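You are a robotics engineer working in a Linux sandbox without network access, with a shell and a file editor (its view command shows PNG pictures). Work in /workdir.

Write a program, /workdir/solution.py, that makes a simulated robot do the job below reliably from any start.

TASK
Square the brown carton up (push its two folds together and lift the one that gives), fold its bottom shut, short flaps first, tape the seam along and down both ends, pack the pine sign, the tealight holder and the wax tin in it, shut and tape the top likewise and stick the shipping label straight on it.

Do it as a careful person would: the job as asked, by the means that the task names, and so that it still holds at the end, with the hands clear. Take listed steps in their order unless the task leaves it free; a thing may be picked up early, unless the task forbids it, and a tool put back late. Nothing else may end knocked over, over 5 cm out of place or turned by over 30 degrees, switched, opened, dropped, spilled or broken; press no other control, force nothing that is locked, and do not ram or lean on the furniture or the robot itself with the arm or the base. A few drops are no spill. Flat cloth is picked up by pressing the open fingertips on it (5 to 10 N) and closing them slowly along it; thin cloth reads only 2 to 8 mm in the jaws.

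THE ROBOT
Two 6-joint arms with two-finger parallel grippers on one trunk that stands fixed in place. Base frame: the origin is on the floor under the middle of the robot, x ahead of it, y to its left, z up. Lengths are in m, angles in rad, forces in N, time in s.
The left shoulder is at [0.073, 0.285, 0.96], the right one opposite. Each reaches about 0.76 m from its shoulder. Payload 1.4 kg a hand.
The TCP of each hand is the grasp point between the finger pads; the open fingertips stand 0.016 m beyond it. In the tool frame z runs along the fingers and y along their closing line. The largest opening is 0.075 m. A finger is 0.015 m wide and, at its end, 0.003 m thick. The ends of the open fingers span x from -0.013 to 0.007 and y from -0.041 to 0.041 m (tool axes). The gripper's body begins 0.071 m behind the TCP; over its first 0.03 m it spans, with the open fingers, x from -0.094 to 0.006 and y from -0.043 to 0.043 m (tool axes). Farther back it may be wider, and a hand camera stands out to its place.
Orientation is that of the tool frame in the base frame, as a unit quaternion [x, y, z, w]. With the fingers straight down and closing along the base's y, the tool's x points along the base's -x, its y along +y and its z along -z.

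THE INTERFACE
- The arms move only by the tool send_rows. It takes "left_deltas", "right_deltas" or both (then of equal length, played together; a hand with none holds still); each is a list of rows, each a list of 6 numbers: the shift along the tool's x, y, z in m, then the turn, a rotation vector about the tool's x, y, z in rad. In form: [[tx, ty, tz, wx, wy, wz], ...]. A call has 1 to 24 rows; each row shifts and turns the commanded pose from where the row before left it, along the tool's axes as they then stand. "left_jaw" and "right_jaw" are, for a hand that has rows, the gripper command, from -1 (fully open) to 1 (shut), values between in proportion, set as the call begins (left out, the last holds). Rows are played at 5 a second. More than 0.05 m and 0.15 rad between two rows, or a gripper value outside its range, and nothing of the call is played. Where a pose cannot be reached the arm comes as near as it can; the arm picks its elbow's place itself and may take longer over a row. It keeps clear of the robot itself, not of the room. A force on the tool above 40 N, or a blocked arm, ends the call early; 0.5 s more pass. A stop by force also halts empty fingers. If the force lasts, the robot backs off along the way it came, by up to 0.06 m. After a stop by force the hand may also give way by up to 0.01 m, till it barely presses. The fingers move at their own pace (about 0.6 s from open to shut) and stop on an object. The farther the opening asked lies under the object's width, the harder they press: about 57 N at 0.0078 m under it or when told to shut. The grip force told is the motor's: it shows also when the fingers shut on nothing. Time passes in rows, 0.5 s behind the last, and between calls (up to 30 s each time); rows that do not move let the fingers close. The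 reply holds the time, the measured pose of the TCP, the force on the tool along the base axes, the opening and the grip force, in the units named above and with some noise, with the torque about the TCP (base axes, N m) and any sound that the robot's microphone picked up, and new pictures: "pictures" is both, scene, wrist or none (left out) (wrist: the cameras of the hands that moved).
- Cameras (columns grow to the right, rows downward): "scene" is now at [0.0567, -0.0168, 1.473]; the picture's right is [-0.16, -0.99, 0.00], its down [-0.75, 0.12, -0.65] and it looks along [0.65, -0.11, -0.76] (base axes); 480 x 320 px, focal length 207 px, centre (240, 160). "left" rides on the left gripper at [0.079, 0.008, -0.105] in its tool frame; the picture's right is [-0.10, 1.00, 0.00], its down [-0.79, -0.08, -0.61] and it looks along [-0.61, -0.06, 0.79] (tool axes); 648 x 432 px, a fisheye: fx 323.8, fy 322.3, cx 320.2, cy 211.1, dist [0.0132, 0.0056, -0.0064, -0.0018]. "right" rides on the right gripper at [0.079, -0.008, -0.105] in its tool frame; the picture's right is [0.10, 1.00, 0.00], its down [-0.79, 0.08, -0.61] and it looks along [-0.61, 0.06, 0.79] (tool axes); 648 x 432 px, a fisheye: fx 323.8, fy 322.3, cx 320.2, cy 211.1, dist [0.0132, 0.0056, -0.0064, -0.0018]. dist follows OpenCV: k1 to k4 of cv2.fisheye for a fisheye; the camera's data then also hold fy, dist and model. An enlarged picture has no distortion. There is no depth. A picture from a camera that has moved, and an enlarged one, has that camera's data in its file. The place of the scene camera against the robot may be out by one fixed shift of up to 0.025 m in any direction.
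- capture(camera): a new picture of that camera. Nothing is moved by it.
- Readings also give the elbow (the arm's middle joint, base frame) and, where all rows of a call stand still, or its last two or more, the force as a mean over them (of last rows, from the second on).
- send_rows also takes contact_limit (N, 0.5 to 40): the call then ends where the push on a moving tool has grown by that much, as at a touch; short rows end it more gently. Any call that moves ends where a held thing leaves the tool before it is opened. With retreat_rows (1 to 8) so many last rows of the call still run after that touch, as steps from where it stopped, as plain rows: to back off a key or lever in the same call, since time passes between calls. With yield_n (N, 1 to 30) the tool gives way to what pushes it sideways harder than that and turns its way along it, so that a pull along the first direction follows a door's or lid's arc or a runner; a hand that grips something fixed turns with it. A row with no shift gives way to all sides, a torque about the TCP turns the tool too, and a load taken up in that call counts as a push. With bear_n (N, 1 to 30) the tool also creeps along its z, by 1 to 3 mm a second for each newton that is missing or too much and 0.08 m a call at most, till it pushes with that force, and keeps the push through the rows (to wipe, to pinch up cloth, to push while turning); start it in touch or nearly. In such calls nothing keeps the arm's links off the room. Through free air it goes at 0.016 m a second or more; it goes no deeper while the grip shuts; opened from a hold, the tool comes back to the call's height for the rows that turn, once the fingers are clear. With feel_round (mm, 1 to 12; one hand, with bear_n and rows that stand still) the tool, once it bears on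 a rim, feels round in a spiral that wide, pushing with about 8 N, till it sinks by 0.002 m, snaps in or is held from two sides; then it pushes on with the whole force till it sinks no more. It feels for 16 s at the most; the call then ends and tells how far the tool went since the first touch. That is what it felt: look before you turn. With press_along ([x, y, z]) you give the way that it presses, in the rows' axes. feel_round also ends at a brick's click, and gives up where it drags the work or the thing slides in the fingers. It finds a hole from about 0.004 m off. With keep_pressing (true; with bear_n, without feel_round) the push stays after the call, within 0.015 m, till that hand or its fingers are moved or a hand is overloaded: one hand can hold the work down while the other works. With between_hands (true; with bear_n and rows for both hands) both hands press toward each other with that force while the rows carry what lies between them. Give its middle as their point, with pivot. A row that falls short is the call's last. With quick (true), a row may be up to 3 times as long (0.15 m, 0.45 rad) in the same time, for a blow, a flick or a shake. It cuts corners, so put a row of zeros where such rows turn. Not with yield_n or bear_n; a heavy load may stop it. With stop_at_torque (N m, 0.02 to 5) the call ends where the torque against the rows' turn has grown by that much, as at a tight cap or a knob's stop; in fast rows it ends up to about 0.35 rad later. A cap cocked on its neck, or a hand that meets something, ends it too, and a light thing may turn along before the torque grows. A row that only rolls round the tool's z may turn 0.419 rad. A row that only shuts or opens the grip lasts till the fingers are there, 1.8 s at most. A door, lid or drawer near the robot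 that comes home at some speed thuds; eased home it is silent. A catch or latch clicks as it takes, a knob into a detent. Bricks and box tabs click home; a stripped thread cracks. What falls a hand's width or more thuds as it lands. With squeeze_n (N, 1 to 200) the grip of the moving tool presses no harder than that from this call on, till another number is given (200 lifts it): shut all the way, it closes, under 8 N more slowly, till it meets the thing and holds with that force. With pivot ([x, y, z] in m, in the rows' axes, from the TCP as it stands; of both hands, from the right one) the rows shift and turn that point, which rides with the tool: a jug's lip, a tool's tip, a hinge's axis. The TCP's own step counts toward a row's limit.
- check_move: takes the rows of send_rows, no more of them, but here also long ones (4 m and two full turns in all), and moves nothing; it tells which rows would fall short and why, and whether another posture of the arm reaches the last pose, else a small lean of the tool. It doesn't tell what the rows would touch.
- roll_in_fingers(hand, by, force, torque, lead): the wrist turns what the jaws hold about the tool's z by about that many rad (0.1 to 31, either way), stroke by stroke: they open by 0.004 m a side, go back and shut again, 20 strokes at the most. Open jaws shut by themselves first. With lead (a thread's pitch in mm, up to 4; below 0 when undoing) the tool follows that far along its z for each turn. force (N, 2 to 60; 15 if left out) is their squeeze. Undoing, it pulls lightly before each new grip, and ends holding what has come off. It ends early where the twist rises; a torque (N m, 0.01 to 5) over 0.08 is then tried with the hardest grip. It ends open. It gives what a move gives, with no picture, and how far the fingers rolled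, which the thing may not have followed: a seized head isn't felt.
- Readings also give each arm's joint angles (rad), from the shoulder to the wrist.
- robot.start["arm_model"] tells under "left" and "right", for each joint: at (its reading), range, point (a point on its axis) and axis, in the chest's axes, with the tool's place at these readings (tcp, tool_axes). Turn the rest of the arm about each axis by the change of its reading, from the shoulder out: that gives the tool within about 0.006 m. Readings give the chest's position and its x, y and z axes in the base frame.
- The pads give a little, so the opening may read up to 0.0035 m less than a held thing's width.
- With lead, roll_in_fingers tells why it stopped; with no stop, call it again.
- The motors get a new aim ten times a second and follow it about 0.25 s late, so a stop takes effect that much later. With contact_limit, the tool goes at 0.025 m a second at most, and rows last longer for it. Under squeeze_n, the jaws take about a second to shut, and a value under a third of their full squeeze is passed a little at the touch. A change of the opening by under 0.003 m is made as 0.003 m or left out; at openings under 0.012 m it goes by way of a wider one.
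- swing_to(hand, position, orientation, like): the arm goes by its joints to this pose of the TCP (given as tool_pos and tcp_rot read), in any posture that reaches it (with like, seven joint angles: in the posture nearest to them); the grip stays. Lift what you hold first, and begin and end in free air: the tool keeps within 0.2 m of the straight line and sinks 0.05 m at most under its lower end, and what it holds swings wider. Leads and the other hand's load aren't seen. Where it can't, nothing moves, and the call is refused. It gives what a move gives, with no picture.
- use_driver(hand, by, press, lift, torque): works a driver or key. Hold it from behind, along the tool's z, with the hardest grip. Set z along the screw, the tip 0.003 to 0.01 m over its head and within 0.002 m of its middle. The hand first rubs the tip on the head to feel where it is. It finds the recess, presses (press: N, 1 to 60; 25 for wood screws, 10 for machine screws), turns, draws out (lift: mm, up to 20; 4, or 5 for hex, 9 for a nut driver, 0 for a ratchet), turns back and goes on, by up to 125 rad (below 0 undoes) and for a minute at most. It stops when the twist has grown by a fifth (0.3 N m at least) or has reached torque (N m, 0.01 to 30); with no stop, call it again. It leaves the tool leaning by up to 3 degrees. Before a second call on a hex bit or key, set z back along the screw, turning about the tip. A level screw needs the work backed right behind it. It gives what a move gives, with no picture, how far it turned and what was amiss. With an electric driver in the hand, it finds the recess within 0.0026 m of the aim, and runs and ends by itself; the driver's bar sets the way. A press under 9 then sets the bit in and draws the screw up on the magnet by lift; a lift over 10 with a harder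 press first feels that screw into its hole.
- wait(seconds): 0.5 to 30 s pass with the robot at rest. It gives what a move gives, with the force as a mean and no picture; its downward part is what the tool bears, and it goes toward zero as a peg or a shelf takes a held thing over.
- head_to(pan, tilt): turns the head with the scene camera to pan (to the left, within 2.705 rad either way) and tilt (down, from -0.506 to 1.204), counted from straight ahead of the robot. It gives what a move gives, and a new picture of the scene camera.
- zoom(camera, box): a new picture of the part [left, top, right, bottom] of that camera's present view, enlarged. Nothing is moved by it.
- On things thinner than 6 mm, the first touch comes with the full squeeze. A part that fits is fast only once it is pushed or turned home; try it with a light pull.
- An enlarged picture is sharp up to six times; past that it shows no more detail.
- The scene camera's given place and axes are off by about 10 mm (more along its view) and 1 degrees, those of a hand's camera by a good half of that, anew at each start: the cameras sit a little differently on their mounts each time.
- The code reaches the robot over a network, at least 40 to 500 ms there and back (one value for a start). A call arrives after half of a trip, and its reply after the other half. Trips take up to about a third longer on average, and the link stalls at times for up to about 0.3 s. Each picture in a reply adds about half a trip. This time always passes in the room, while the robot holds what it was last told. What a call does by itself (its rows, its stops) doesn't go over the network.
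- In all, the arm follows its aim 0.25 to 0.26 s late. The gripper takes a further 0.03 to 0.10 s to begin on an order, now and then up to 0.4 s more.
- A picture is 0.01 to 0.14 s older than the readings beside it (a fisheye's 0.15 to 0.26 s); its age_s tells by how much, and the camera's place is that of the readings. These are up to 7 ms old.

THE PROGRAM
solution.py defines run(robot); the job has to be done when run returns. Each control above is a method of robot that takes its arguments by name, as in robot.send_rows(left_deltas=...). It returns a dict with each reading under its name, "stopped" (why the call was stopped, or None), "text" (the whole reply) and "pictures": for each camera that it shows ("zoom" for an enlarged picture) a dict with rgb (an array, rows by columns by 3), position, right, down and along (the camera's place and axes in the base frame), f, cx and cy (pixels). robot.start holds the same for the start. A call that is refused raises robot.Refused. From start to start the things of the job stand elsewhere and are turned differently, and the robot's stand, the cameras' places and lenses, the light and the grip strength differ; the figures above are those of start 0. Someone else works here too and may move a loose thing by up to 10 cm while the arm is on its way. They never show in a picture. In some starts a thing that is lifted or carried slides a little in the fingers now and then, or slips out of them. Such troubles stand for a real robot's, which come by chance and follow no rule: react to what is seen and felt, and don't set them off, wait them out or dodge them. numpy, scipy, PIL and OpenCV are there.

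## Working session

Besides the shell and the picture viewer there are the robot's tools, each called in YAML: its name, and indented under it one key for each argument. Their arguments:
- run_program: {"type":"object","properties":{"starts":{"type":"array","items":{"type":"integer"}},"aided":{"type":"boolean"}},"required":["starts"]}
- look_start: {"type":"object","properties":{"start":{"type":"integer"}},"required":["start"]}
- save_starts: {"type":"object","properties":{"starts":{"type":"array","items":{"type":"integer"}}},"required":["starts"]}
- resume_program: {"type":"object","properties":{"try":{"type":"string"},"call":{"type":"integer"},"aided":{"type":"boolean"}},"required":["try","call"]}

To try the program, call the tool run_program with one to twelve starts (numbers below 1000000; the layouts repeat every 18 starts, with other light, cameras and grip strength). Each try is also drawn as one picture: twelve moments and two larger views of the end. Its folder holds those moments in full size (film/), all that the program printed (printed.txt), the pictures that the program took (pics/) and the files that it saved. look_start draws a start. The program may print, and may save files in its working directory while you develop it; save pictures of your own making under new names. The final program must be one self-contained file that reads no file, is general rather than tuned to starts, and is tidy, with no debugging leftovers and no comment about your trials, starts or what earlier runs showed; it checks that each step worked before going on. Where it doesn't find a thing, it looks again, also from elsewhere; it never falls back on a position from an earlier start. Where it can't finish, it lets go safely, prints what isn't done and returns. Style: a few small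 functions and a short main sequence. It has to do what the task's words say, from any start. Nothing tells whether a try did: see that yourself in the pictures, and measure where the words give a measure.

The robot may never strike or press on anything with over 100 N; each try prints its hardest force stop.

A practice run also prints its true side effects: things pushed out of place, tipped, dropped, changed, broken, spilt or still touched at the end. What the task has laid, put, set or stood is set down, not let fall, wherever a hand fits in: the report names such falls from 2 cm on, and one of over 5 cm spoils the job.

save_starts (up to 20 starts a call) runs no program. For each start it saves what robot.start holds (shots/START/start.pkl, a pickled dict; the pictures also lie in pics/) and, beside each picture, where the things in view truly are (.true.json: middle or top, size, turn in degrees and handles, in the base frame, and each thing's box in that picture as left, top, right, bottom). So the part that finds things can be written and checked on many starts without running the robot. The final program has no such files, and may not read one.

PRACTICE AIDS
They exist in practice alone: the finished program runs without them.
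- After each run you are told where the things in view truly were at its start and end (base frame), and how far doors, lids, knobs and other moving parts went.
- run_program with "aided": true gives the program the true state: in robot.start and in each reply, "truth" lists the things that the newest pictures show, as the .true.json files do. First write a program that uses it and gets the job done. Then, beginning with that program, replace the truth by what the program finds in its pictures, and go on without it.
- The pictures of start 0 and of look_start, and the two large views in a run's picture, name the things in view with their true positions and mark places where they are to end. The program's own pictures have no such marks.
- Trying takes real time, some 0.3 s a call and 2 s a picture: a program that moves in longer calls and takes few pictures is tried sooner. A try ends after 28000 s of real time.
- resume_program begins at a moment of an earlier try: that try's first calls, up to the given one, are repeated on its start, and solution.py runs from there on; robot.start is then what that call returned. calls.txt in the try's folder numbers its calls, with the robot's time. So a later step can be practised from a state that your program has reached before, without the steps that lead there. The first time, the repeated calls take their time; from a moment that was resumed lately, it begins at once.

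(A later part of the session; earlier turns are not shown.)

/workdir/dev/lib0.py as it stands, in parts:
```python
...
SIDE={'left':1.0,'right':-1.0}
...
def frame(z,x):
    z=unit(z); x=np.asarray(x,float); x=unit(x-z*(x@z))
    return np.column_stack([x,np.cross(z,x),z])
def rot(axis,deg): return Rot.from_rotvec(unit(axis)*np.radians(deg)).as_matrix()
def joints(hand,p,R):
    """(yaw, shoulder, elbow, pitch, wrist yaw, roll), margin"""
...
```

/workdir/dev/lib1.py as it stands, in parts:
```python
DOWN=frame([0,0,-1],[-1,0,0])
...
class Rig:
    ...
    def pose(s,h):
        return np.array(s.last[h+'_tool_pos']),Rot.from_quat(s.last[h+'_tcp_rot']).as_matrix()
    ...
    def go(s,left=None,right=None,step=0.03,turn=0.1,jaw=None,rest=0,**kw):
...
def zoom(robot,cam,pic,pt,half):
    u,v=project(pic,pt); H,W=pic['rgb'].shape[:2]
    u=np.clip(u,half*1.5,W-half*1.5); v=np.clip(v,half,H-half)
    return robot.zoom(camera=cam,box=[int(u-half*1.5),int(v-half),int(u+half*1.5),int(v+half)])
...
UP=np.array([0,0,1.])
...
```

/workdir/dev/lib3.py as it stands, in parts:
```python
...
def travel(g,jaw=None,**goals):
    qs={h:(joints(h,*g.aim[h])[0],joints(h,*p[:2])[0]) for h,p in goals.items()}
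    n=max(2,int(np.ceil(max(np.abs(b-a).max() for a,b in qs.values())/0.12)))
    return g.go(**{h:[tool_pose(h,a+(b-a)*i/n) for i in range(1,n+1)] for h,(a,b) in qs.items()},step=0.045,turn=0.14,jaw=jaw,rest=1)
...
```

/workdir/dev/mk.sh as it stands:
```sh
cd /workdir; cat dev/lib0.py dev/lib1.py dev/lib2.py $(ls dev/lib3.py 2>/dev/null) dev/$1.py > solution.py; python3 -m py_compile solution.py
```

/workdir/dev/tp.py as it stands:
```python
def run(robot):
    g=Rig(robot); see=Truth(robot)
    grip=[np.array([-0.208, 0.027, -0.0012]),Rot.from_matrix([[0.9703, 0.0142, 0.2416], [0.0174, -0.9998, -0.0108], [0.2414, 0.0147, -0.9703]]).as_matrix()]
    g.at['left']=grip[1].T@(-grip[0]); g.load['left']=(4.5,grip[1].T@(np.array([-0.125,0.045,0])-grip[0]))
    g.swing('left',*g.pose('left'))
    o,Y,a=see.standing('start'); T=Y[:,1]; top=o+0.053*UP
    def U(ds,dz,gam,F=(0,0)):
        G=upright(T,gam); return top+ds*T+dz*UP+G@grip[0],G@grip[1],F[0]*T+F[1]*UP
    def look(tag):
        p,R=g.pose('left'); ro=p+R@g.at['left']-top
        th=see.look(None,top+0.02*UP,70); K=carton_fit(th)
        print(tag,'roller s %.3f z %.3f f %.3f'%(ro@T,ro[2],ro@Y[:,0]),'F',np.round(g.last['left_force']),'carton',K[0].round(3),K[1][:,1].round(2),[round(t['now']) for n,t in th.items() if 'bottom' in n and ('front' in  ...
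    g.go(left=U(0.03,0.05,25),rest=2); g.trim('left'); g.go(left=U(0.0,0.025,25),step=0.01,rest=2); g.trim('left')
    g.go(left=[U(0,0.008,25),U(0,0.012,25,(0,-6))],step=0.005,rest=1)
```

View /workdir/pics/all_scene.png

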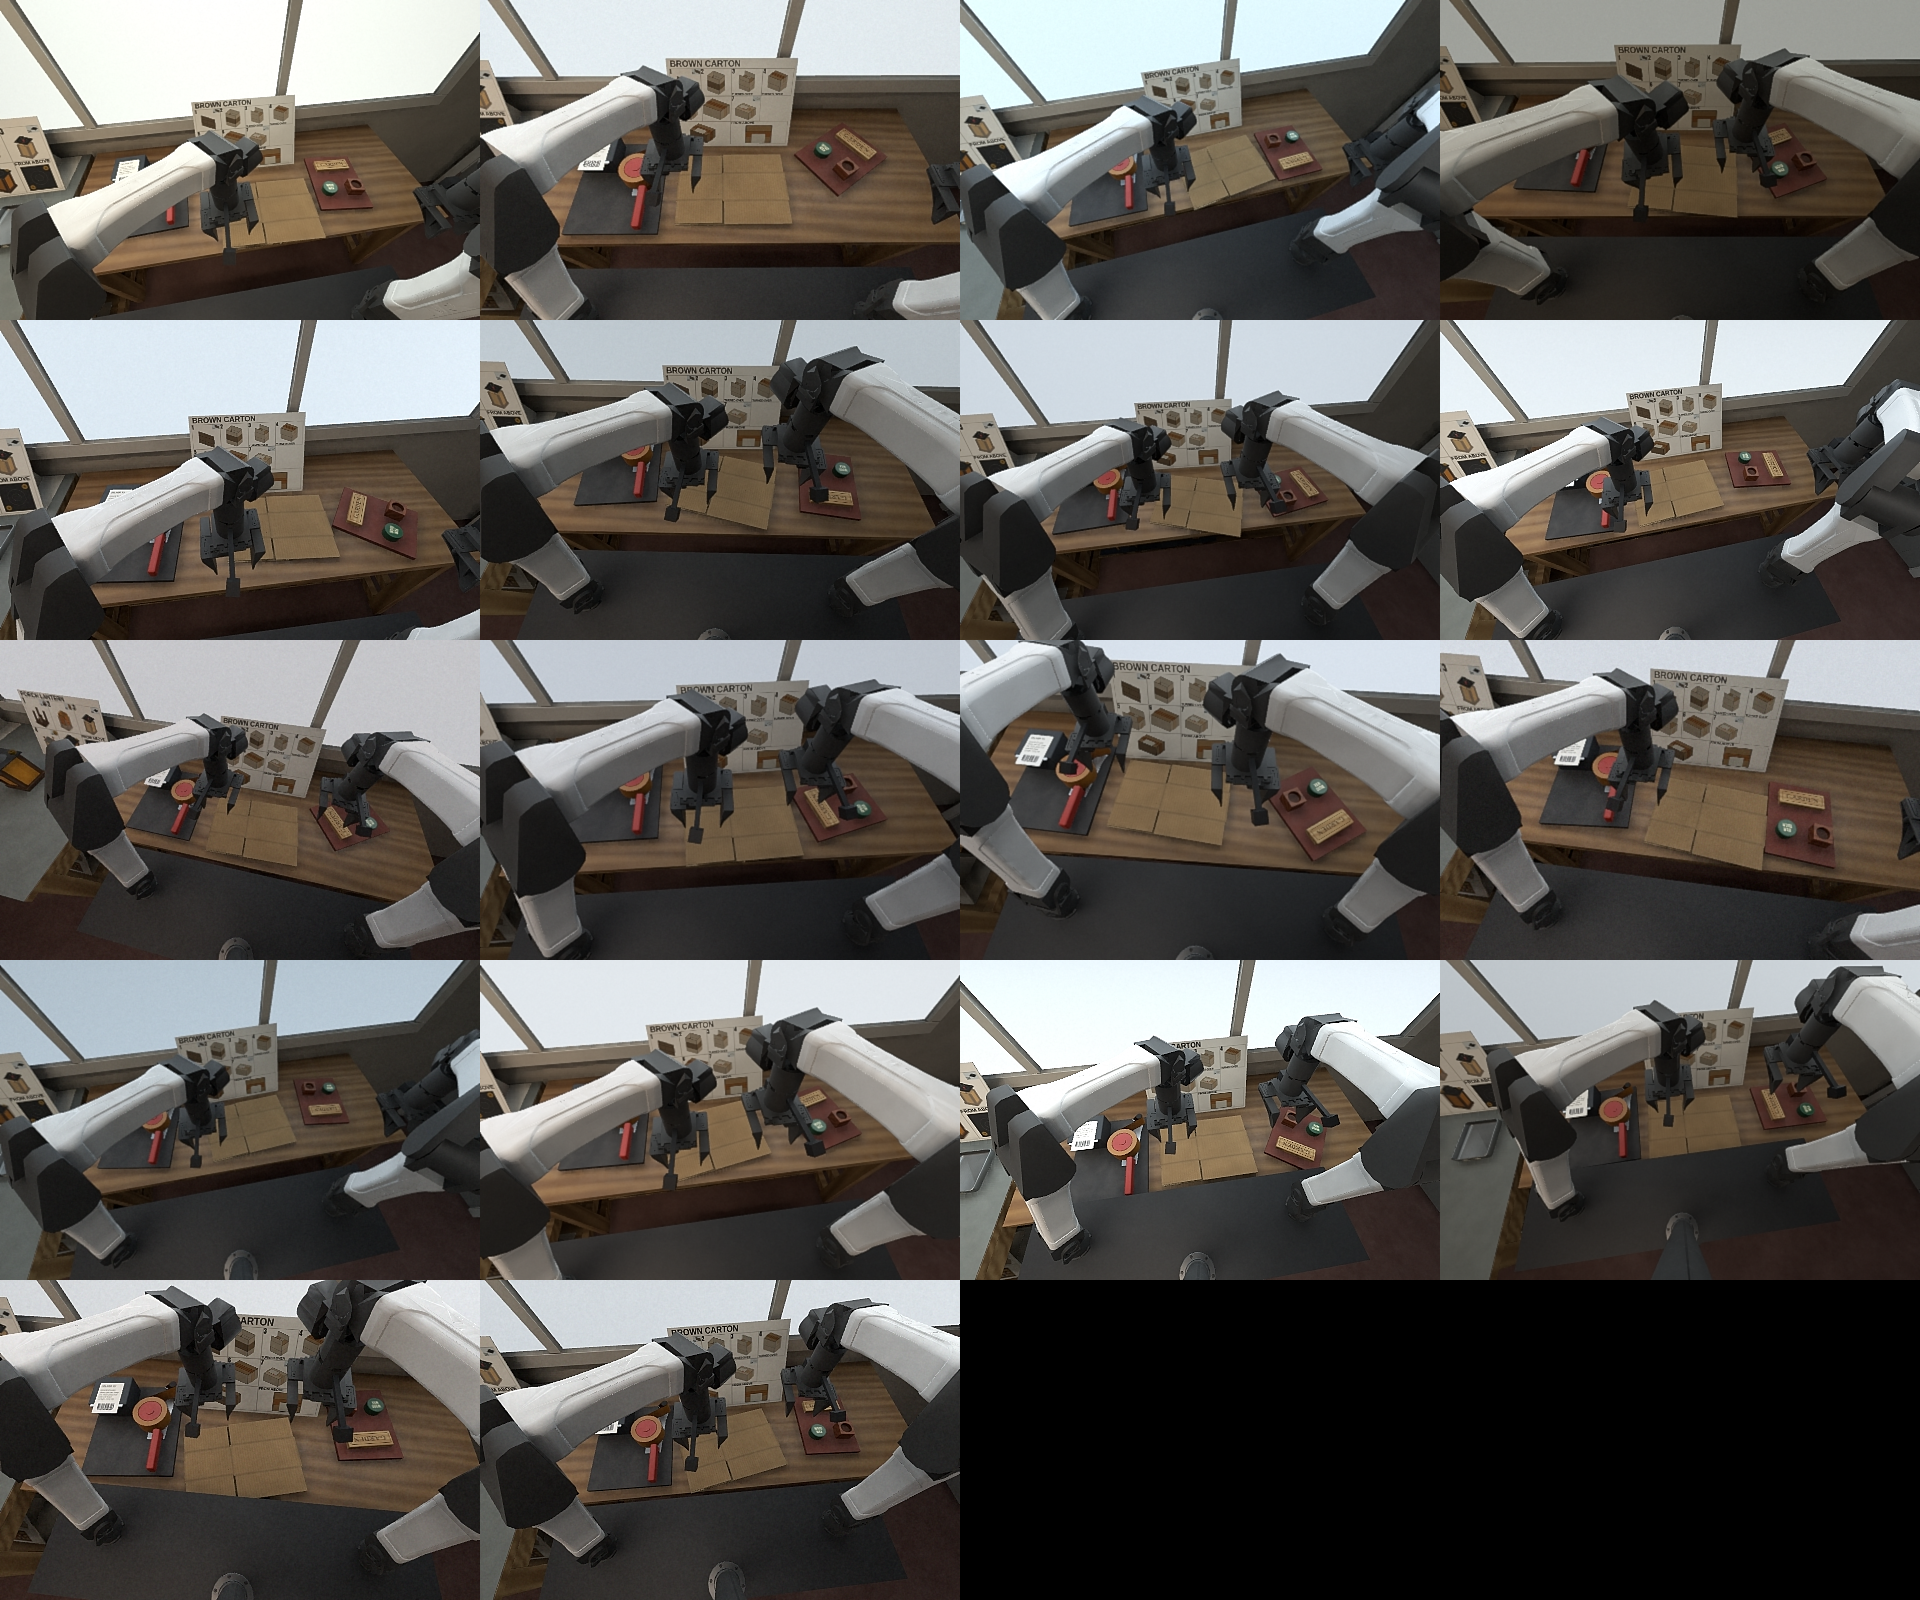

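```bash
cd /workdir/dev; for e in e13 e14 e16 e17 e22 e24; do echo "## $e"; cat $e.py; done; cat tp.py | sed -n 10,40p; cat s1.py
```

```text
## e13
def run(robot):
    g=Rig(robot); see=Truth(robot)
    g.swing('right',*tip([0.40,-0.22,0.88],DOWN))
    ease(g,see); square(g,see,0.14)
## e14
def run(robot):
    g=Rig(robot); see=Truth(robot)
    for h in SIDE: g.swing(h,*g.pose(h))
    shift=0.14
    c,Y,a0=see.lying(); f,s=Y[:,0],Y[:,1]
    bite=0.15*np.sin(np.radians(a0))
    L=lambda c,lean,d=0.003,z=0: tip(c+(0.105+d)*s+z*UP,Y@rot([1,0,0],-lean)@DOWN)
    Q=lambda c,a,d=0,z=0: tip(fold_at(c,Y,a)-(0.009+d)*s+(z-bite)*UP,Y@rot([1,0,0],np.interp(a,[10,70],[10,0]))@DOWN)
    g.go(left=[L(c,0,0.015,0.06),L(c,0,0.015,0.02)],right=[Q(c,a0,0.012,0.04),Q(c,a0,0.012,0.02)],step=0.015,rest=1)
    g.go(left=[L(c,0,0.015,-0.003),L(c,0,-0.002,-0.002)],right=[Q(c,a0,0.012),Q(c,a0,-0.005)],step=0.004,rest=1); see.lying('touch')
    def both(a,F,lean,k=1,z=0.008):
        c1=c-k*shift*s; u=unit(fold_at(c,Y,a)-c-0.105*s)
        return dict(left=(*L(c1,lean,z=z,d=0.003-z/np.tan(np.radians(a))),F*(u-u[2]*UP)),right=(*Q(c1,a),-F*u))
    for a,F,lean,k,z in ((10,9,0,0,-0.002),(30,8,0,0,-0.002),(45,7,0,0,-0.002),(60,6,3,0,-0.002),(62,5,5,0.1,0.008),(65,5,10,0.7,0.008),(78,4,25,1,0.008),(90,4,35,1,0.008)):
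        g.go(**both(a,F,lean,k,z),step=0.008,rest=1); a1=see.lying(a)[2]
        if a1<a-20: g.show('left'); g.show('right'); return
    for top in (90,110,125):
        for a in range(90,top+1,10): g.go(**both(a,4,min(55,top-58)),step=0.008)
        g.go(**both(top,4,min(55,top-58)),rest=3); a1=see.lying(top)[2]; g.show('left'); g.show('right')
        if a1<top-30: return
        g.r.wait(seconds=10); see.lying('held')
        for a in range(top-15,20,-15):
            g.go(**both(a,0,45),step=0.01,rest=1); a1=see.lying(a)[2]
            if a1>a+8: break
        g.r.wait(seconds=10); see.lying('later')
        for a in range(a,90,15): g.go(**both(a,4,40),step=0.01)
## e16
def run(robot):
    g=Rig(robot); see=Truth(robot)
    for h in SIDE: g.swing(h,*g.pose(h))
    pl,Rl=g.pose('left'); pr,Rr=g.pose('right')
    g.go(left=(pl+[0,0.06,0.08],Rl),right=(pr+[0,-0.02,0.06],Rr))
    g.swing('left',*tip([0.40,0.25,0.92],DOWN))
    for rep in range(3):
        c,Y,a0=see.lying('rest'); f,s=Y[:,0],Y[:,1]
        if abs(a0-90)<1.5: break
        R=Y@DOWN
        P=lambda a,z=0: fold_at(c,Y,a)+0.025*s+(0.0035+z)*UP
        g.go(right=[tip(P(a0,0.03),R),tip(P(a0,0.012),R)],rest=1)
        g.go(right=tip(P(a0,-0.005),R),step=0.004,rest=1); g.show('right'); d=g.end('right')-P(a0); print('touch',d)
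        c=c+d*[0,0,1]
        top=137+2*rep
        def at(a):
            M=0.55*min(1,max(0,a-a0)/48); r=np.radians(a); N=5
            return (*tip(P(a),R),-N*UP+s*(M/0.15+N*np.cos(r))/np.sin(r))
        g.go(right=at(a0),step=0.006)
        for a in (100,120,130,top):
            g.go(right=[at(b) for b in (a-10,a)] if a<125 else at(a),step=0.006,rest=2); see.lying(a); g.show('right')
            print('  from z',180-np.degrees(np.arcsin(min(1,(g.end('right')[2]-P(0)[2])/0.15))))
        a0=top-48
        g.go(right=[at(b) for b in (125,110,100,a0)]+[tip(P(a0,0.03),R)],step=0.008,rest=1)
    see.lying('end')
## e17
def run(robot):
    g=Rig(robot); see=Truth(robot)
    for h in SIDE: g.swing(h,*g.pose(h))
    g.go(right=(g.pose('right')[0]+[0,-0.1,0.0],g.pose('right')[1]))
    o,K,a=see.carton('start'); Y=rot(UP,np.degrees(np.arctan2(K[1,0],K[0,0])))
    g.travel(right=poke('right',o+0.05*UP,Y,45,85,-1,0.04),jaw=-0.8)
    g.go(right=poke('right',o-0.01*UP,Y,45,85,-1,0.02))
    g.go(right=poke('right',o+[0,0.1,-0.01],Y,45,85,-1,0.0),step=0.01,rest=1)
    g.go(right=poke('right',o+[0,0.1,0.05],Y,45,85,-1,0.04))
    o,K,a=see.carton('moved'); Y=rot(UP,np.degrees(np.arctan2(K[1,0],K[0,0])))
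    tip_over(g,see,o,Y,np.array([0.40,-0.01,0]),np.eye(3),(0.127,0.0785),'right',30,off=(0,0.04),piv=(16,30,1))
## e22
def deep(g,see,o,Y,top=178):
    f,s=Y[:,0],Y[:,1]
    def at(h,th,r=0.05,out=0.0,F=0):
        N=-SIDE[h]*s; t=np.radians(th); d=np.cos(t)*UP+np.sin(t)*N; n=np.sin(t)*UP-np.cos(t)*N
        P=o+0.047*UP-0.1068*N+r*d+(0.002+out)*n+0.005*f
        R=poke(h,o,Y,np.interp(th,[0,90,135,150,180],[40,50,58,64,89]),82,1)[1]
        return (*tip(P,R,(0.005,0,0.016)),-F*n)
    both=lambda *a,**k: {h:at(h,*a,**k) for h in SIDE}
    way=lambda *ps: {h:[p[h] for p in ps] for h in SIDE}
    g.go(**both(60),jaw=1)
    g.go(**way(*[both(t,F=3) for t in (75,90,105,120,135,150)]),step=0.01)
    for a,b in (('left','right'),('right','left')):
        g.go(**way(*[{a:at(a,t,0.045,F=4),b:at(b,150,0.045,F=4)} for t in (165,top)]),step=0.01,rest=2); see.carton(top); g.show('left'); g.show('right')
        g.go(**way(*[{a:at(a,t,0.045,F=3),b:at(b,150,0.045,F=3)} for t in (165,150)]),step=0.01)
    g.go(**way(*[both(t) for t in (135,120,105,90,75)],both(45,0.06,0.03)),step=0.012,rest=1); see.carton('back')
def long_flaps(g,see,o,Y,F=3):
    f,s=Y[:,0],Y[:,1]
    def at(h,th,r=0.06,out=0.0,F=0,z=0):
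        N=SIDE[h]*f; t=np.radians(th); d=np.cos(t)*UP+np.sin(t)*N; n=np.sin(t)*UP-np.cos(t)*N
        P=o+(0.051+z)*UP-0.0768*N+r*d+(0.002+out+0.012*np.cos(t)**2)*n+SIDE[h]*s*np.interp(th,[50,90],[0,0.02])
        R=poke(h,o,Y,42,75 if h=='left' else 85,1)[1]
        return (*tip(P,R,(0.0,0,0.016)),-F*n)
    both=lambda *a,**k: {h:at(h,*a,**k) for h in SIDE}
    way=lambda *ps: {h:[p[h] for p in ps] for h in SIDE}
    g.go(**{h:(g.aim[h][0]+0.05*UP,g.aim[h][1]) for h in SIDE})
    g.go(**both(0,out=0.015,z=0.045),jaw=1)
    g.go(**way(both(0,out=0.015),both(0)),step=0.008,rest=1); see.carton('touch')
    for ths in ((15,),(30,),(45,),(60,),(75,),(90,)):
        g.go(**way(*[both(t,F=min(F,t/15)) for t in ths]),step=0.008,rest=1); see.carton(ths[-1]); g.show('left'); g.show('right')
        if min(see.th['brown carton %s bottom flap'%k]['now'] for k in ('front','back'))<ths[-1]-35: return
    g.go(**both(90,F=7),step=0.008,rest=1); see.carton('hard'); g.show('left'); g.show('right')
def run(robot):
    g=Rig(robot); see=Truth(robot)
    for h in SIDE: g.swing(h,*g.pose(h))
    o,Y,a=see.standing('start')
    deep(g,see,o,Y)
    o,Y,a=see.standing()
    if min(see.th['brown carton %s bottom flap'%k]['now'] for k in ('left','right'))<91: return
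    long_flaps(g,see,o,Y)
## e24
def run(robot):
    g=Rig(robot); see=Truth(robot)
    for h in SIDE: g.swing(h,*g.pose(h))
    o,Y,a=see.standing('start')
    long_flaps(g,see,o,Y)
    o,Y,a=see.standing()
    L=lambda F,z=0,ds=0.025: hold_pose(o,Y,'left',ds,-0.018,F,z)
    g.go(left=L(10),right=hold_pose(o,Y,'right',-0.04,0.012,10),step=0.008,rest=1); see.carton('a'); g.show('right')
    g.go(right=hold_pose(o,Y,'right',-0.06,0.0,12),jaw=-0.07,step=0.008,rest=2); see.carton('open'); g.show('right')
    g.go(right=hold_pose(o,Y,'right',-0.075,0.0,18),step=0.008,rest=1)
    g.go(left=[L(0),L(0,0.06,0.06)],step=0.015,rest=1); see.carton('left off'); g.show('right')
    for F in (12,8,4,16):
        g.go(right=hold_pose(o,Y,'right',-0.075,0.0,F),rest=3); see.carton(F); g.show('right')
    if min(see.th['brown carton %s bottom flap'%k]['now'] for k in ('front','back'))<80: return
    g.go(left=L(0,0.1,0.2))
    fetch(g,see); see.carton('end')
        p,R=g.pose('left'); ro=p+R@g.at['left']-top
        th=see.look(None,top+0.02*UP,70); K=carton_fit(th)
        print(tag,'roller s %.3f z %.3f f %.3f'%(ro@T,ro[2],ro@Y[:,0]),'F',np.round(g.last['left_force']),'carton',K[0].round(3),K[1][:,1].round(2),[round(t['now']) for n,t in th.items() if 'bottom' in n and ('front' in n or 'back' in n)])
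    g.go(left=U(0.03,0.05,25),rest=2); g.trim('left'); g.go(left=U(0.0,0.025,25),step=0.01,rest=2); g.trim('left')
    g.go(left=[U(0,0.008,25),U(0,0.012,25,(0,-6))],step=0.005,rest=1)
exec(open('/workdir/dev/lib0.py').read()); exec(open('/workdir/dev/lib1.py').read())
Zv=np.array([0,0,1.])
def gun_tcp(roller,T,gam,beta,rev=False,L=0.195):
    g,b=np.radians(gam),np.radians(beta)
    n=-np.cos(g)*Zv-np.sin(g)*T; t=np.cos(g)*T-np.sin(g)*Zv; a=np.cross(t,n)
    z=np.cos(b)*n-np.sin(b)*a; y=t if rev else -t
    return roller-L*n-0.033*t,np.column_stack([np.cross(y,z),y,z])
def clear(h,p,R):
    q,m=joints(h,p,R); w=p-0.1662*R[:,2]-0.044*R[:,0]
    for P,r in((w,0.05),(w+0.05*R[:,0],0.04),(p+R@[0.085,0,-0.11],0.02),(p+R@[-0.044,0,-0.09],0.05)):
        d=np.hypot(max(P[0]-0.15,0),max(0.86-P[2],P[2]-0.893,0))-r
        m=min(m,d*10)
    m=min(m,(np.hypot(w[0]-0.06,w[1]-0.3*SIDE[h])-0.13)*10)
    return m
def path(c,T,H,g0,g1,g2):
    return [(c-0.12*T+Zv*(H-0.05),g0),(c-0.12*T+Zv*(H+0.015),g0),(c+Zv*(H+0.012),(g0+g1)/2),(c+0.108*T+Zv*(H+0.012),g1),(c+0.135*T+Zv*(H-0.05),g2)]
if __name__=='__main__':
  for hand,rev in(('left',False),('left',True),('right',False),('right',True)):
   for gs in((0,0,0),(10,10,10),(10,50,65)):
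    print(hand,'rev' if rev else 'nat',gs)
    for beta in (45,60,75,90):
        s=''
        for H in (0.845,0.92):
            for cx in (0.32,0.38,0.44):
                c=np.array([cx,-0.02,0]); res=[]
                for psi in range(0,360,5):
                    T=np.array([np.cos(np.radians(psi)),np.sin(np.radians(psi)),0])
                    res.append((min(clear(hand,*gun_tcp(p,T,g,beta,rev)) for p,g in path(c,T,H,*gs)),psi))
                ok=[r[1] for r in res if r[0]>0.05]
                s+=' | %5.2f@%3d %s'%(*max(res),('%3d-%3d'%(min(ok),max(ok)) if ok else '   -   '))
        print('  b',beta,s)
```

```bash
cd /workdir; python3 dev/s1.py | sed -n 16,30p; cat dev/ortho.py; grep -n "U(" runs/057_start1/*.py 2>/dev/null | head -20; ls runs/057_start1 runs/056_start1
```

```text
left rev (0, 0, 0)
  b 45  |  0.82@ 35   0-355 |  0.81@ 40   0- 65 |  0.56@ 45  20- 60 |  0.49@ 35   5- 55 |  0.31@ 40  25- 50 |  0.04@ 45    -   
  b 60  |  0.62@355   0-355 |  0.74@ 10   0-355 |  0.96@ 50   5- 80 |  0.95@ 35   0-355 |  0.93@ 40   5- 70 |  0.67@ 45  20- 65
  b 75  |  0.35@350   0-355 |  0.58@ 75   0-355 |  0.86@ 55   0-355 |  0.87@ 35   0-355 |  0.97@ 40   0-355 |  1.13@ 45   0- 80
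  b 90  |  0.23@ 85  75-355 |  0.41@ 65   0-355 |  0.51@ 45   0-355 |  0.61@ 35   0-355 |  0.72@ 40   0-355 |  0.83@ 45   0-355
left rev (10, 10, 10)
  b 45  |  0.84@ 50   5- 95 |  0.81@ 50  20- 85 |  0.52@ 55  35- 75 |  0.51@ 45  25- 70 |  0.30@ 50  40- 60 |  0.01@ 55    -   
  b 60  |  0.66@ 10   0-355 |  0.80@ 70   5-100 |  1.11@ 55  20- 95 |  0.97@ 45   5- 85 |  0.89@ 45  15- 85 |  0.62@ 50  30- 75
  b 75  |  0.39@  0   0-355 |  0.59@ 20   0-355 |  0.93@ 50   5-105 |  0.85@ 40   0-355 |  0.98@ 50   0- 95 |  1.13@ 55  10- 95
  b 90  |  0.24@355   0-355 |  0.45@ 55   0-355 |  0.52@ 50   0-355 |  0.61@ 40   0-355 |  0.73@ 45   0-355 |  0.84@ 50   0-355
left rev (10, 50, 65)
  b 45  |  0.33@ 80  45- 90 |  0.35@ 75  55- 85 |  0.32@ 65  60- 75 |  0.28@ 60  50- 70 |  0.19@ 55  55- 60 | -0.07@ 60    -   
  b 60  |  0.41@ 75  35- 85 |  0.50@ 75  40- 90 |  0.55@ 75  50- 95 |  0.44@ 75  35- 85 |  0.46@ 70  40- 85 |  0.40@ 65  50- 75
  b 75  |  0.27@ 60  15- 70 |  0.50@ 55  25- 80 |  0.60@ 60  40- 85 |  0.54@ 60  20- 80 |  0.63@ 65  30- 90 |  0.70@ 70  40- 95
  b 90  |  0.12@  5   5- 10 |  0.42@ 30  20- 60 |  0.50@ 45  30- 70 |  0.55@ 35   5- 75 |  0.61@ 40  20- 85 |  0.68@ 45  30- 95
import sys,json,numpy as np,cv2
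sys.path.insert(0,'/workdir/dev')
exec(open('/workdir/dev/lib0.py').read()); exec(open('/workdir/dev/lib1.py').read())
def load(f):
    j=json.load(open(f[:-4]+'.json')); j={k:(np.array(v) if isinstance(v,list) else v) for k,v in j.items()}; j['rgb']=cv2.imread(f)[:,:,::-1]; return j
def ortho(pic,x0,x1,y0,y1,z,res):
    X,Y=np.meshgrid(np.arange(x1,x0,-res),np.arange(y1,y0,-res),indexing='ij')
    uv=project(pic,np.stack([X,Y,X*0+z],-1)).astype(np.float32)
    return cv2.remap(np.ascontiguousarray(pic['rgb']),uv[...,0]-0.5,uv[...,1]-0.5,cv2.INTER_CUBIC)
if __name__=='__main__':
    f=sys.argv[1]; a=list(map(float,sys.argv[2:8])); im=ortho(load(f),*a).copy()
    for x in np.arange(np.ceil(a[0]*50)/50,a[1],0.02):
        r=int((a[1]-x)/a[5]); cv2.line(im,(0,r),(12,r),(255,255,0)); cv2.putText(im,'%.2f'%x,(14,r+4),0,0.35,(255,255,0))
    for y in np.arange(np.ceil(a[2]*50)/50,a[3],0.02):
        r=int((a[3]-y)/a[5]); cv2.line(im,(r,0),(r,12),(255,255,0)); cv2.putText(im,'%.2f'%y,(r-12,24),0,0.35,(255,255,0))
    cv2.imwrite(sys.argv[8] if len(sys.argv)>8 else '/workdir/pics/a.png',im[:,:,::-1])
396:    def U(ds,dz,gam,F=(0,0)):
402:    g.go(left=U(0.03,0.05,25),rest=2); g.trim('left'); g.go(left=U(0.0,0.025,25),step=0.01,rest=2); g.trim('left')
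403:    g.go(left=[U(0,0.008,25),U(0,0.012,25,(0,-6))],step=0.005,rest=1)
404:    g.go(left=U(0.09,0.012,50,(2,-5)),step=0.01,rest=1); look('edge'); g.trim('left',T,Y[:,0])
405:    g.go(left=[U(0.108+0.012*np.sin(a),0.012*np.cos(a),50+a*8,(2*np.cos(a),-4*np.cos(a)-2*np.sin(a))) for a in (0.0,0.5,1.0,1.57)],step=0.005,rest=1); look('round')
406:    g.go(left=U(0.12,-0.015,63,(0,-2)),step=0.006,rest=1); look('wall')
407:    g.go(left=U(0.12,-0.03,63,(-3,-2)),step=0.006,rest=1); look('wall'); g.trim('left',UP,Y[:,0])
408:    g.go(left=U(0.12,-0.055,63,(-3,-2)),step=0.006,rest=1); look('wall')
410:        g.go(left=U(0.12,-0.055,gam,(-3,0)),step=0.012,rest=1); look(gam)
411:    g.go(left=U(0.16,-0.03,25),step=0.008,rest=1); look('away')
412:    g.go(left=U(0.2,0.05,15),step=0.015,rest=1,pictures='wrist'); look('away')
runs/056_start1:
calls.txt
film
film.png
pics
printed.txt
solution.py

runs/057_start1:
calls.txt
film
film.png
pics
printed.txt
solution.py
```

```bash
cd /workdir; cat > dev/e28.py <<'EOF'
def run(robot):
    g=Rig(robot)
    g.travel(left=([0.22,0.5,1.0],rot(UP,50)@DOWN),right=([0.22,-0.5,1.0],rot(UP,-50)@DOWN))
    pic=robot.head_to(pan=0,tilt=1.0)['pictures']['scene']
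    for h in SIDE:
        for k,R in enumerate([frame([0.35,-SIDE[h]*0.93,0.1],[0,0,-1]),frame([0.35,-SIDE[h]*0.93,0.1],[-1,0,0.3])]):
            P=np.array([0.30,0.0,1.08]); print(h,joints(h,P,R))
            g.travel(**{h:(P,R)},jaw=-1 if k==0 else 1); g.go(**{h:(P,R)},rest=2)
            zoom(robot,'scene',pic,P-0.1*R[:,2],70); p,R=g.pose(h); print('POSE',h,p.tolist(),R.round(4).tolist())
        g.travel(**{h:([0.22,0.5*SIDE[h],1.0],rot(UP,50*SIDE[h])@DOWN)},jaw=-1)
EOF
sh dev/mk.sh e28
```

```text
(no output)
```

run_program:
  starts: [14,15,16,10]

```text
start 14: the program ran to its end; ended at 41 s after 16 calls; force stops 0; side effects: none; picture: runs/060_start14/film.png
truly, at the start (base frame, m): pine sign middle [0.267, -0.421, 0.764], turned 57.0 degrees; brown carton inside top [0.285, -0.005, 0.818], turned -90.0 degrees; tealight holder middle [0.394, -0.45, 0.775], turned 51.0 degrees; wax tin middle [0.337, -0.53, 0.769], turned 55.0 degrees; shipping label middle [0.405, 0.357, 0.83], turned -90.0 degrees; brown carton left bottom flap middle [0.245, 0.025, 0.748], turned to 0.0 degrees (shut 90.0, open 0.0); brown carton left wall middle [0.33, 0.025, 0.748], turned to 2.0 degrees (shut 90.0, open 0.0); brown carton front bottom flap middle [0.241, -0.005, 0.742], turned to 0.0 degrees (shut 90.0, open 0.0); brown carton left top flap middle [0.415, 0.025, 0.748], turned to 0.0 degrees (shut 90.0, open 0.0); brown carton front top flap middle [0.419, -0.005, 0.742], turned to 0.0 degrees (shut 90.0, open 0.0); brown carton right bottom flap middle [0.245, -0.185, 0.744], turned to -0.0 degrees (shut 90.0, open 0.0); brown carton back bottom flap middle [0.241, -0.155, 0.751], turned to 0.0 degrees (shut 90.0, open 0.0);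 red tape gun middle [0.333, 0.217, 0.784], turned 0.0 degrees; brown carton back wall middle [0.33, -0.155, 0.751], turned to 178.0 degrees (shut 90.0, open 0.0); red work board middle [0.324, -0.462, 0.747], turned 55.0 degrees; brown carton back top flap middle [0.419, -0.155, 0.751], turned to 0.0 degrees (shut 90.0, open 0.0)
truly, at the end (base frame, m): pine sign middle [0.267, -0.421, 0.764], turned 57.0 degrees; brown carton inside top [0.285, -0.005, 0.818], turned -90.0 degrees; tealight holder middle [0.394, -0.45, 0.775], turned 51.0 degrees; wax tin middle [0.337, -0.53, 0.769], turned 55.0 degrees; shipping label middle [0.405, 0.357, 0.83], turned -90.0 degrees; red work board middle [0.324, -0.462, 0.747], turned 55.0 degrees; label feeder middle [0.431, 0.357, 0.792], turned -90.0 degrees; black work board middle [0.34, 0.285, 0.747], turned -90.0 degrees; red tape gun middle [0.333, 0.217, 0.784], turned 0.0 degrees; brown carton right bottom flap middle [0.245, -0.185, 0.744], turned to -0.0 degrees (shut 90.0, open 0.0); brown carton right wall middle [0.33, -0.185, 0.744], turned to 2.0 degrees (shut 90.0, open 0.0); brown carton back bottom flap middle [0.241, -0.155, 0.751], turned to 0.0 degrees (shut 90.0, open 0.0); brown carton back wall middle [0.33, -0.155, 0.751], turned to 178.0 degrees (shut 90.0, open 0.0); scrap tray middle [0.358, 0.81, 0.752], turned -90.0 degrees; brown carton right top flap middle [0.415, -0.185, 0.744], turned to -0.0 degrees (shut 90.0, open 0.0)
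truly, parts that move: brown carton left bottom flap turns from 90 (shut) to 0 (open) degrees: 0 at the start, 0 to 0 on the way, 0 at the end; brown carton left wall turns from 90 (shut) to 0 (open) degrees: 2 at the start, 2 to 2 on the way, 2 at the end; brown carton front bottom flap turns from 90 (shut) to 0 (open) degrees: 0 at the start, 0 to 0 on the way, 0 at the end; brown carton left top flap turns from 90 (shut) to 0 (open) degrees: 0 at the start, 0 to 0 on the way, 0 at the end; brown carton front top flap turns from 90 (shut) to 0 (open) degrees: 0 at the start, 0 to 0 on the way, 0 at the end; brown carton right bottom flap turns from 90 (shut) to 0 (open) degrees: -0 at the start, -0 to -0 on the way, -0 at the end; brown carton back bottom flap turns from 90 (shut) to 0 (open) degrees: 0 at the start, 0 to 0 on the way, 0 at the end; brown carton back wall turns from 90 (shut) to 0 (open) degrees: 178 at the start, 178 to 178 on the way, 178 at the end
left (array([-0.6643, -0.3565,  2.6139, -0.8039, -0.5435, -0.0608]), np.float64(0.440057715220457))
POSE left [0.3009, 0.001, 1.077] [[0.0325, 0.9336, 0.3568], [-0.0875, 0.3583, -0.9295], [-0.9956, -0.001, 0.0933]]
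left (array([-0.5384, -0.0293,  2.6617, -1.1896, -0.6685, -1.9929]), np.float64(0.06608230807909621))
POSE left [0.2986, -0.0011, 1.0769] [[-0.8922, -0.2895, 0.3465], [-0.2984, -0.1979, -0.9337], [0.3389, -0.9365, 0.0902]]
right (array([ 0.6643, -0.3565,  2.6139, -0.8039,  0.5435,  0.0608]), np.float64(0.440057715220457))
POSE right [0.299, -0.0016, 1.0753] [[0.0272, -0.9348, 0.3542], [0.0874, 0.3552, 0.9307], [-0.9958, 0.0056, 0.0914]]
right (array([ 0.5384, -0.0293,  2.6617, -1.1896,  0.6685,  1.9929]), np.float64(0.06608230807909621))
POSE right [0.299, 0.0005, 1.0771] [[-0.8933, 0.2859, 0.3468], [0.2978, -0.2014, 0.9331], [0.3367, 0.9368, 0.0948]]

start 15: the program ran to its end; ended at 47 s after 16 calls; force stops 0; side effects: none; picture: runs/060_start15/film.png
truly, at the start (base frame, m): pine sign middle [0.346, -0.431, 0.764], turned 2.0 degrees; brown carton inside top [0.26, -0.012, 0.818], turned -92.0 degrees; tealight holder middle [0.395, -0.552, 0.775], turned -4.0 degrees; wax tin middle [0.297, -0.551, 0.769], turned 0.0 degrees; shipping label middle [0.419, 0.342, 0.83], turned -89.0 degrees; brown carton left wall middle [0.306, 0.016, 0.748], turned to 2.0 degrees (shut 90.0, open 0.0); brown carton left bottom flap middle [0.221, 0.019, 0.748], turned to 0.0 degrees (shut 90.0, open 0.0); brown carton front bottom flap middle [0.216, -0.01, 0.742], turned to 0.0 degrees (shut 90.0, open 0.0); brown carton left top flap middle [0.391, 0.013, 0.748], turned to 0.0 degrees (shut 90.0, open 0.0); brown carton front top flap middle [0.394, -0.017, 0.742], turned to 0.0 degrees (shut 90.0, open 0.0); brown carton back wall middle [0.299, -0.164, 0.751], turned to 178.0 degrees (shut 90.0, open 0.0); brown carton back bottom flap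 middle [0.211, -0.16, 0.751], turned to 0.0 degrees (shut 90.0, open 0.0); brown carton right wall middle [0.298, -0.194, 0.744], turned to 2.0 degrees (shut 90.0, open 0.0); brown carton back top flap middle [0.388, -0.167, 0.751], turned to 0.0 degrees (shut 90.0, open 0.0); brown carton right bottom flap middle [0.213, -0.191, 0.744], turned to -0.0 degrees (shut 90.0, open 0.0); red tape gun middle [0.351, 0.2, 0.784], turned 1.0 degrees
truly, at the end (base frame, m): pine sign middle [0.346, -0.431, 0.764], turned 2.0 degrees; brown carton inside top [0.26, -0.012, 0.818], turned -92.0 degrees; tealight holder middle [0.395, -0.552, 0.775], turned -4.0 degrees; wax tin middle [0.297, -0.551, 0.769], turned 0.0 degrees; shipping label middle [0.419, 0.342, 0.83], turned -89.0 degrees; red work board middle [0.345, -0.501, 0.747], turned 0.0 degrees; label feeder middle [0.445, 0.342, 0.792], turned -89.0 degrees; black work board middle [0.356, 0.268, 0.747], turned -89.0 degrees; scrap tray middle [0.358, 0.76, 0.752], turned -90.0 degrees; brown carton right bottom flap middle [0.213, -0.191, 0.744], turned to -0.0 degrees (shut 90.0, open 0.0); red tape gun middle [0.351, 0.2, 0.784], turned 1.0 degrees; brown carton right wall middle [0.298, -0.194, 0.744], turned to 2.0 degrees (shut 90.0, open 0.0); brown carton back bottom flap middle [0.211, -0.16, 0.751], turned to 0.0 degrees (shut 90.0, open 0.0); brown carton back wall middle [0.299, -0.164, 0.751], turned to 178.0 degrees (shut 90.0, open 0.0); brown carton right top flap middle [0.383, -0.197, 0.744], turned to -0.0 degrees (shut 90.0, open 0.0); brown carton back top flap middle [0.388, -0.167, 0.751], turned to 0.0 degrees (shut 90.0, open 0.0)
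truly, parts that move: brown carton left wall turns from 90 (shut) to 0 (open) degrees: 2 at the start, 2 to 2 on the way, 2 at the end; brown carton left bottom flap turns from 90 (shut) to 0 (open) degrees: 0 at the start, 0 to 0 on the way, 0 at the end; brown carton front bottom flap turns from 90 (shut) to 0 (open) degrees: 0 at the start, 0 to 0 on the way, 0 at the end; brown carton left top flap turns from 90 (shut) to 0 (open) degrees: 0 at the start, 0 to 0 on the way, 0 at the end; brown carton front top flap turns from 90 (shut) to 0 (open) degrees: 0 at the start, 0 to 0 on the way, 0 at the end; brown carton back wall turns from 90 (shut) to 0 (open) degrees: 178 at the start, 178 to 178 on the way, 178 at the end; brown carton back bottom flap turns from 90 (shut) to 0 (open) degrees: 0 at the start, 0 to 0 on the way, 0 at the end; brown carton right wall turns from 90 (shut) to 0 (open) degrees: 2 at the start, 2 to 2 on the way, 2 at the end
left (array([-0.6643, -0.3565,  2.6139, -0.8039, -0.5435, -0.0608]), np.float64(0.440057715220457))
POSE left [0.2993, 0.0006, 1.0774] [[0.0308, 0.9362, 0.3502], [-0.0969, 0.3515, -0.9312], [-0.9948, -0.0053, 0.1016]]
left (array([-0.5384, -0.0293,  2.6617, -1.1896, -0.6685, -1.9929]), np.float64(0.06608230807909621))
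POSE left [0.2976, -0.0006, 1.0773] [[-0.8924, -0.2851, 0.3498], [-0.2999, -0.2045, -0.9318], [0.3371, -0.9364, 0.097]]
right (array([ 0.6643, -0.3565,  2.6139, -0.8039,  0.5435,  0.0608]), np.float64(0.440057715220457))
POSE right [0.3, 0.0003, 1.0781] [[0.0265, -0.9344, 0.3553], [0.0886, 0.3562, 0.9302], [-0.9957, 0.0068, 0.0922]]
right (array([ 0.5384, -0.0293,  2.6617, -1.1896,  0.6685,  1.9929]), np.float64(0.06608230807909621))
POSE right [0.2989, 0.0016, 1.0779] [[-0.8914, 0.2872, 0.3507], [0.3019, -0.201, 0.9319], [0.3381, 0.9366, 0.0924]]

start 16: the program ran to its end; ended at 40 s after 16 calls; force stops 0; side effects: none; picture: runs/060_start16/film.png
truly, at the start (base frame, m): pine sign middle [0.4, -0.382, 0.764], turned 99.0 degrees; brown carton inside top [0.244, 0.075, 0.818], turned -77.0 degrees; tealight holder middle [0.512, -0.317, 0.775], turned 93.0 degrees; wax tin middle [0.525, -0.415, 0.769], turned 97.0 degrees; shipping label middle [0.441, 0.447, 0.83], turned -85.0 degrees; brown carton left wall middle [0.28, 0.115, 0.748], turned to 2.0 degrees (shut 90.0, open 0.0); brown carton left top flap middle [0.363, 0.134, 0.748], turned to 0.0 degrees (shut 90.0, open 0.0); brown carton front top flap middle [0.374, 0.106, 0.742], turned to 0.0 degrees (shut 90.0, open 0.0); brown carton left bottom flap middle [0.197, 0.095, 0.748], turned to 0.0 degrees (shut 90.0, open 0.0); brown carton front bottom flap middle [0.201, 0.065, 0.742], turned to 0.0 degrees (shut 90.0, open 0.0); brown carton back wall middle [0.322, -0.06, 0.751], turned to 178.0 degrees (shut 90.0, open 0.0); brown carton back top flap middle [0.408, -0.04, 0.751], turned to 0.0 degrees (shut 90.0, open 0.0); brown carton back bottom flap middle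 [0.235, -0.081, 0.751], turned to 0.0 degrees (shut 90.0, open 0.0); red tape gun middle [0.382, 0.302, 0.784], turned 5.0 degrees; carton leaflet middle [0.578, -0.021, 0.873], turned -90.0 degrees; black work board middle [0.382, 0.37, 0.747], turned -85.0 degrees
truly, at the end (base frame, m): pine sign middle [0.4, -0.382, 0.764], turned 99.0 degrees; brown carton inside top [0.244, 0.075, 0.818], turned -77.0 degrees; tealight holder middle [0.512, -0.317, 0.775], turned 93.0 degrees; wax tin middle [0.525, -0.415, 0.769], turned 97.0 degrees; shipping label middle [0.441, 0.447, 0.83], turned -85.0 degrees; black work board middle [0.382, 0.37, 0.747], turned -85.0 degrees; label feeder middle [0.467, 0.449, 0.792], turned -85.0 degrees; red tape gun middle [0.382, 0.302, 0.784], turned 5.0 degrees; red work board middle [0.469, -0.373, 0.747], turned 97.0 degrees; scrap tray middle [0.358, 0.86, 0.752], turned -90.0 degrees
truly, parts that move: brown carton left wall turns from 90 (shut) to 0 (open) degrees: 2 at the start, 2 to 2 on the way, 2 at the end; brown carton left top flap turns from 90 (shut) to 0 (open) degrees: 0 at the start, 0 to 0 on the way, 0 at the end; brown carton front top flap turns from 90 (shut) to 0 (open) degrees: 0 at the start, 0 to 0 on the way, 0 at the end; brown carton left bottom flap turns from 90 (shut) to 0 (open) degrees: 0 at the start, 0 to 0 on the way, 0 at the end; brown carton front bottom flap turns from 90 (shut) to 0 (open) degrees: 0 at the start, 0 to 0 on the way, 0 at the end; brown carton back wall turns from 90 (shut) to 0 (open) degrees: 178 at the start, 178 to 178 on the way, 178 at the end; brown carton back top flap turns from 90 (shut) to 0 (open) degrees: 0 at the start, 0 to 0 on the way, 0 at the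 end; brown carton back bottom flap turns from 90 (shut) to 0 (open) degrees: 0 at the start, 0 to 0 on the way, 0 at the end
left (array([-0.6643, -0.3565,  2.6139, -0.8039, -0.5435, -0.0608]), np.float64(0.440057715220457))
POSE left [0.2981, 0.0013, 1.0786] [[0.0205, 0.938, 0.346], [-0.0917, 0.3464, -0.9336], [-0.9956, -0.0126, 0.0932]]
left (array([-0.5384, -0.0293,  2.6617, -1.1896, -0.6685, -1.9929]), np.float64(0.06608230807909621))
POSE left [0.2995, -0.0009, 1.075] [[-0.8887, -0.2966, 0.3497], [-0.3025, -0.194, -0.9332], [0.3446, -0.9351, 0.0827]]
right (array([ 0.6643, -0.3565,  2.6139, -0.8039,  0.5435,  0.0608]), np.float64(0.440057715220457))
POSE right [0.2992, -0.0008, 1.0785] [[0.0252, -0.9355, 0.3524], [0.0878, 0.3533, 0.9314], [-0.9958, 0.0075, 0.0911]]
right (array([ 0.5384, -0.0293,  2.6617, -1.1896,  0.6685,  1.9929]), np.float64(0.06608230807909621))
POSE right [0.2982, 0.001, 1.0758] [[-0.8915, 0.2942, 0.3445], [0.2972, -0.1941, 0.9349], [0.3419, 0.9358, 0.0856]]

start 10: the program ran to its end; ended at 40 s after 16 calls; force stops 0; side effects: none; picture: runs/060_start10/film.png
truly, at the start (base frame, m): pine sign middle [0.325, -0.369, 0.764], turned 123.0 degrees; brown carton inside top [0.357, 0.189, 0.818], turned -96.0 degrees; tealight holder middle [0.402, -0.265, 0.775], turned 117.0 degrees; wax tin middle [0.452, -0.349, 0.769], turned 121.0 degrees; shipping label middle [0.493, 0.548, 0.83], turned -93.0 degrees; brown carton left bottom flap middle [0.32, 0.223, 0.748], turned to 0.0 degrees (shut 90.0, open 0.0); brown carton left wall middle [0.405, 0.214, 0.748], turned to 2.0 degrees (shut 90.0, open 0.0); brown carton front bottom flap middle [0.313, 0.194, 0.742], turned to 0.0 degrees (shut 90.0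, open 0.0); brown carton left top flap middle [0.489, 0.205, 0.748], turned to 0.0 degrees (shut 90.0, open 0.0); red tape gun middle [0.414, 0.412, 0.784], turned -3.0 degrees; brown carton front top flap middle [0.49, 0.175, 0.742], turned to 0.0 degrees (shut 90.0, open 0.0); brown carton back bottom flap middle [0.297, 0.045, 0.751], turned to 0.0 degrees (shut 90.0, open 0.0); brown carton back wall middle [0.386, 0.035, 0.751], turned to 178.0 degrees (shut 90.0, open 0.0); brown carton back top flap middle [0.474, 0.026, 0.751], turned to 0.0 degrees (shut 90.0, open 0.0); black work board middle [0.424, 0.48, 0.747], turned -93.0 degrees; carton leaflet middle [0.643, 0.098, 0.873], turned -90.0 degrees
truly, at the end (base frame, m): pine sign middle [0.325, -0.369, 0.764], turned 123.0 degrees; brown carton inside top [0.357, 0.189, 0.818], turned -96.0 degrees; tealight holder middle [0.402, -0.265, 0.775], turned 117.0 degrees; wax tin middle [0.452, -0.349, 0.769], turned 121.0 degrees; shipping label middle [0.493, 0.548, 0.83], turned -93.0 degrees; red tape gun middle [0.414, 0.412, 0.784], turned -3.0 degrees; black work board middle [0.424, 0.48, 0.747], turned -93.0 degrees; red work board middle [0.385, -0.334, 0.747], turned 121.0 degrees; label feeder middle [0.519, 0.547, 0.792], turned -93.0 degrees; brown carton left bottom flap middle [0.32, 0.223, 0.748], turned to 0.0 degrees (shut 90.0, open 0.0); brown carton front bottom flap middle [0.313, 0.194, 0.742], turned to 0.0 degrees (shut 90.0, open 0.0); brown carton left wall middle [0.405, 0.214, 0.748], turned to 2.0 degrees (shut 90.0, open 0.0)
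truly, parts that move: brown carton left bottom flap turns from 90 (shut) to 0 (open) degrees: 0 at the start, 0 to 0 on the way, 0 at the end; brown carton left wall turns from 90 (shut) to 0 (open) degrees: 2 at the start, 2 to 2 on the way, 2 at the end; brown carton front bottom flap turns from 90 (shut) to 0 (open) degrees: 0 at the start, 0 to 0 on the way, 0 at the end; brown carton left top flap turns from 90 (shut) to 0 (open) degrees: 0 at the start, 0 to 0 on the way, 0 at the end; brown carton front top flap turns from 90 (shut) to 0 (open) degrees: 0 at the start, 0 to 0 on the way, 0 at the end; brown carton back bottom flap turns from 90 (shut) to 0 (open) degrees: 0 at the start, 0 to 0 on the way, 0 at the end; brown carton back wall turns from 90 (shut) to 0 (open) degrees: 178 at the start, 178 to 178 on the way, 178 at the end; brown carton back top flap turns from 90 (shut) to 0 (open) degrees: 0 at the start, 0 to 0 on the way, 0 at the end
left (array([-0.6643, -0.3565,  2.6139, -0.8039, -0.5435, -0.0608]), np.float64(0.440057715220457))
POSE left [0.3, -0.0003, 1.0768] [[0.0217, 0.9352, 0.3534], [-0.0854, 0.3539, -0.9314], [-0.9961, -0.0099, 0.0875]]
left (array([-0.5384, -0.0293,  2.6617, -1.1896, -0.6685, -1.9929]), np.float64(0.06608230807909621))
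POSE left [0.2994, -0.0024, 1.0769] [[-0.8915, -0.2922, 0.3461], [-0.2981, -0.1968, -0.934], [0.3411, -0.9359, 0.0883]]
right (array([ 0.6643, -0.3565,  2.6139, -0.8039,  0.5435,  0.0608]), np.float64(0.440057715220457))
POSE right [0.3004, -0.0025, 1.0748] [[0.0267, -0.933, 0.359], [0.0885, 0.3599, 0.9288], [-0.9957, 0.007, 0.0922]]
right (array([ 0.5384, -0.0293,  2.6617, -1.1896,  0.6685,  1.9929]), np.float64(0.06608230807909621))
POSE right [0.3002, 0.001, 1.0752] [[-0.8894, 0.2889, 0.3543], [0.3066, -0.1978, 0.931], [0.3391, 0.9367, 0.0874]]
```

```bash
cd /workdir; ls -d runs/* | tail -4; ls $(ls -d runs/* | tail -1)/pics
```

```text
runs/060_start10
runs/060_start14
runs/060_start15
runs/060_start16
000_left.json
000_left.png
000_right.json
000_right.png
000_scene.json
000_scene.png
002_scene.json
002_scene.png
006_zoom.json
006_zoom.png
010_zoom.json
010_zoom.png
016_zoom.json
016_zoom.png
020_zoom.json
020_zoom.png
```

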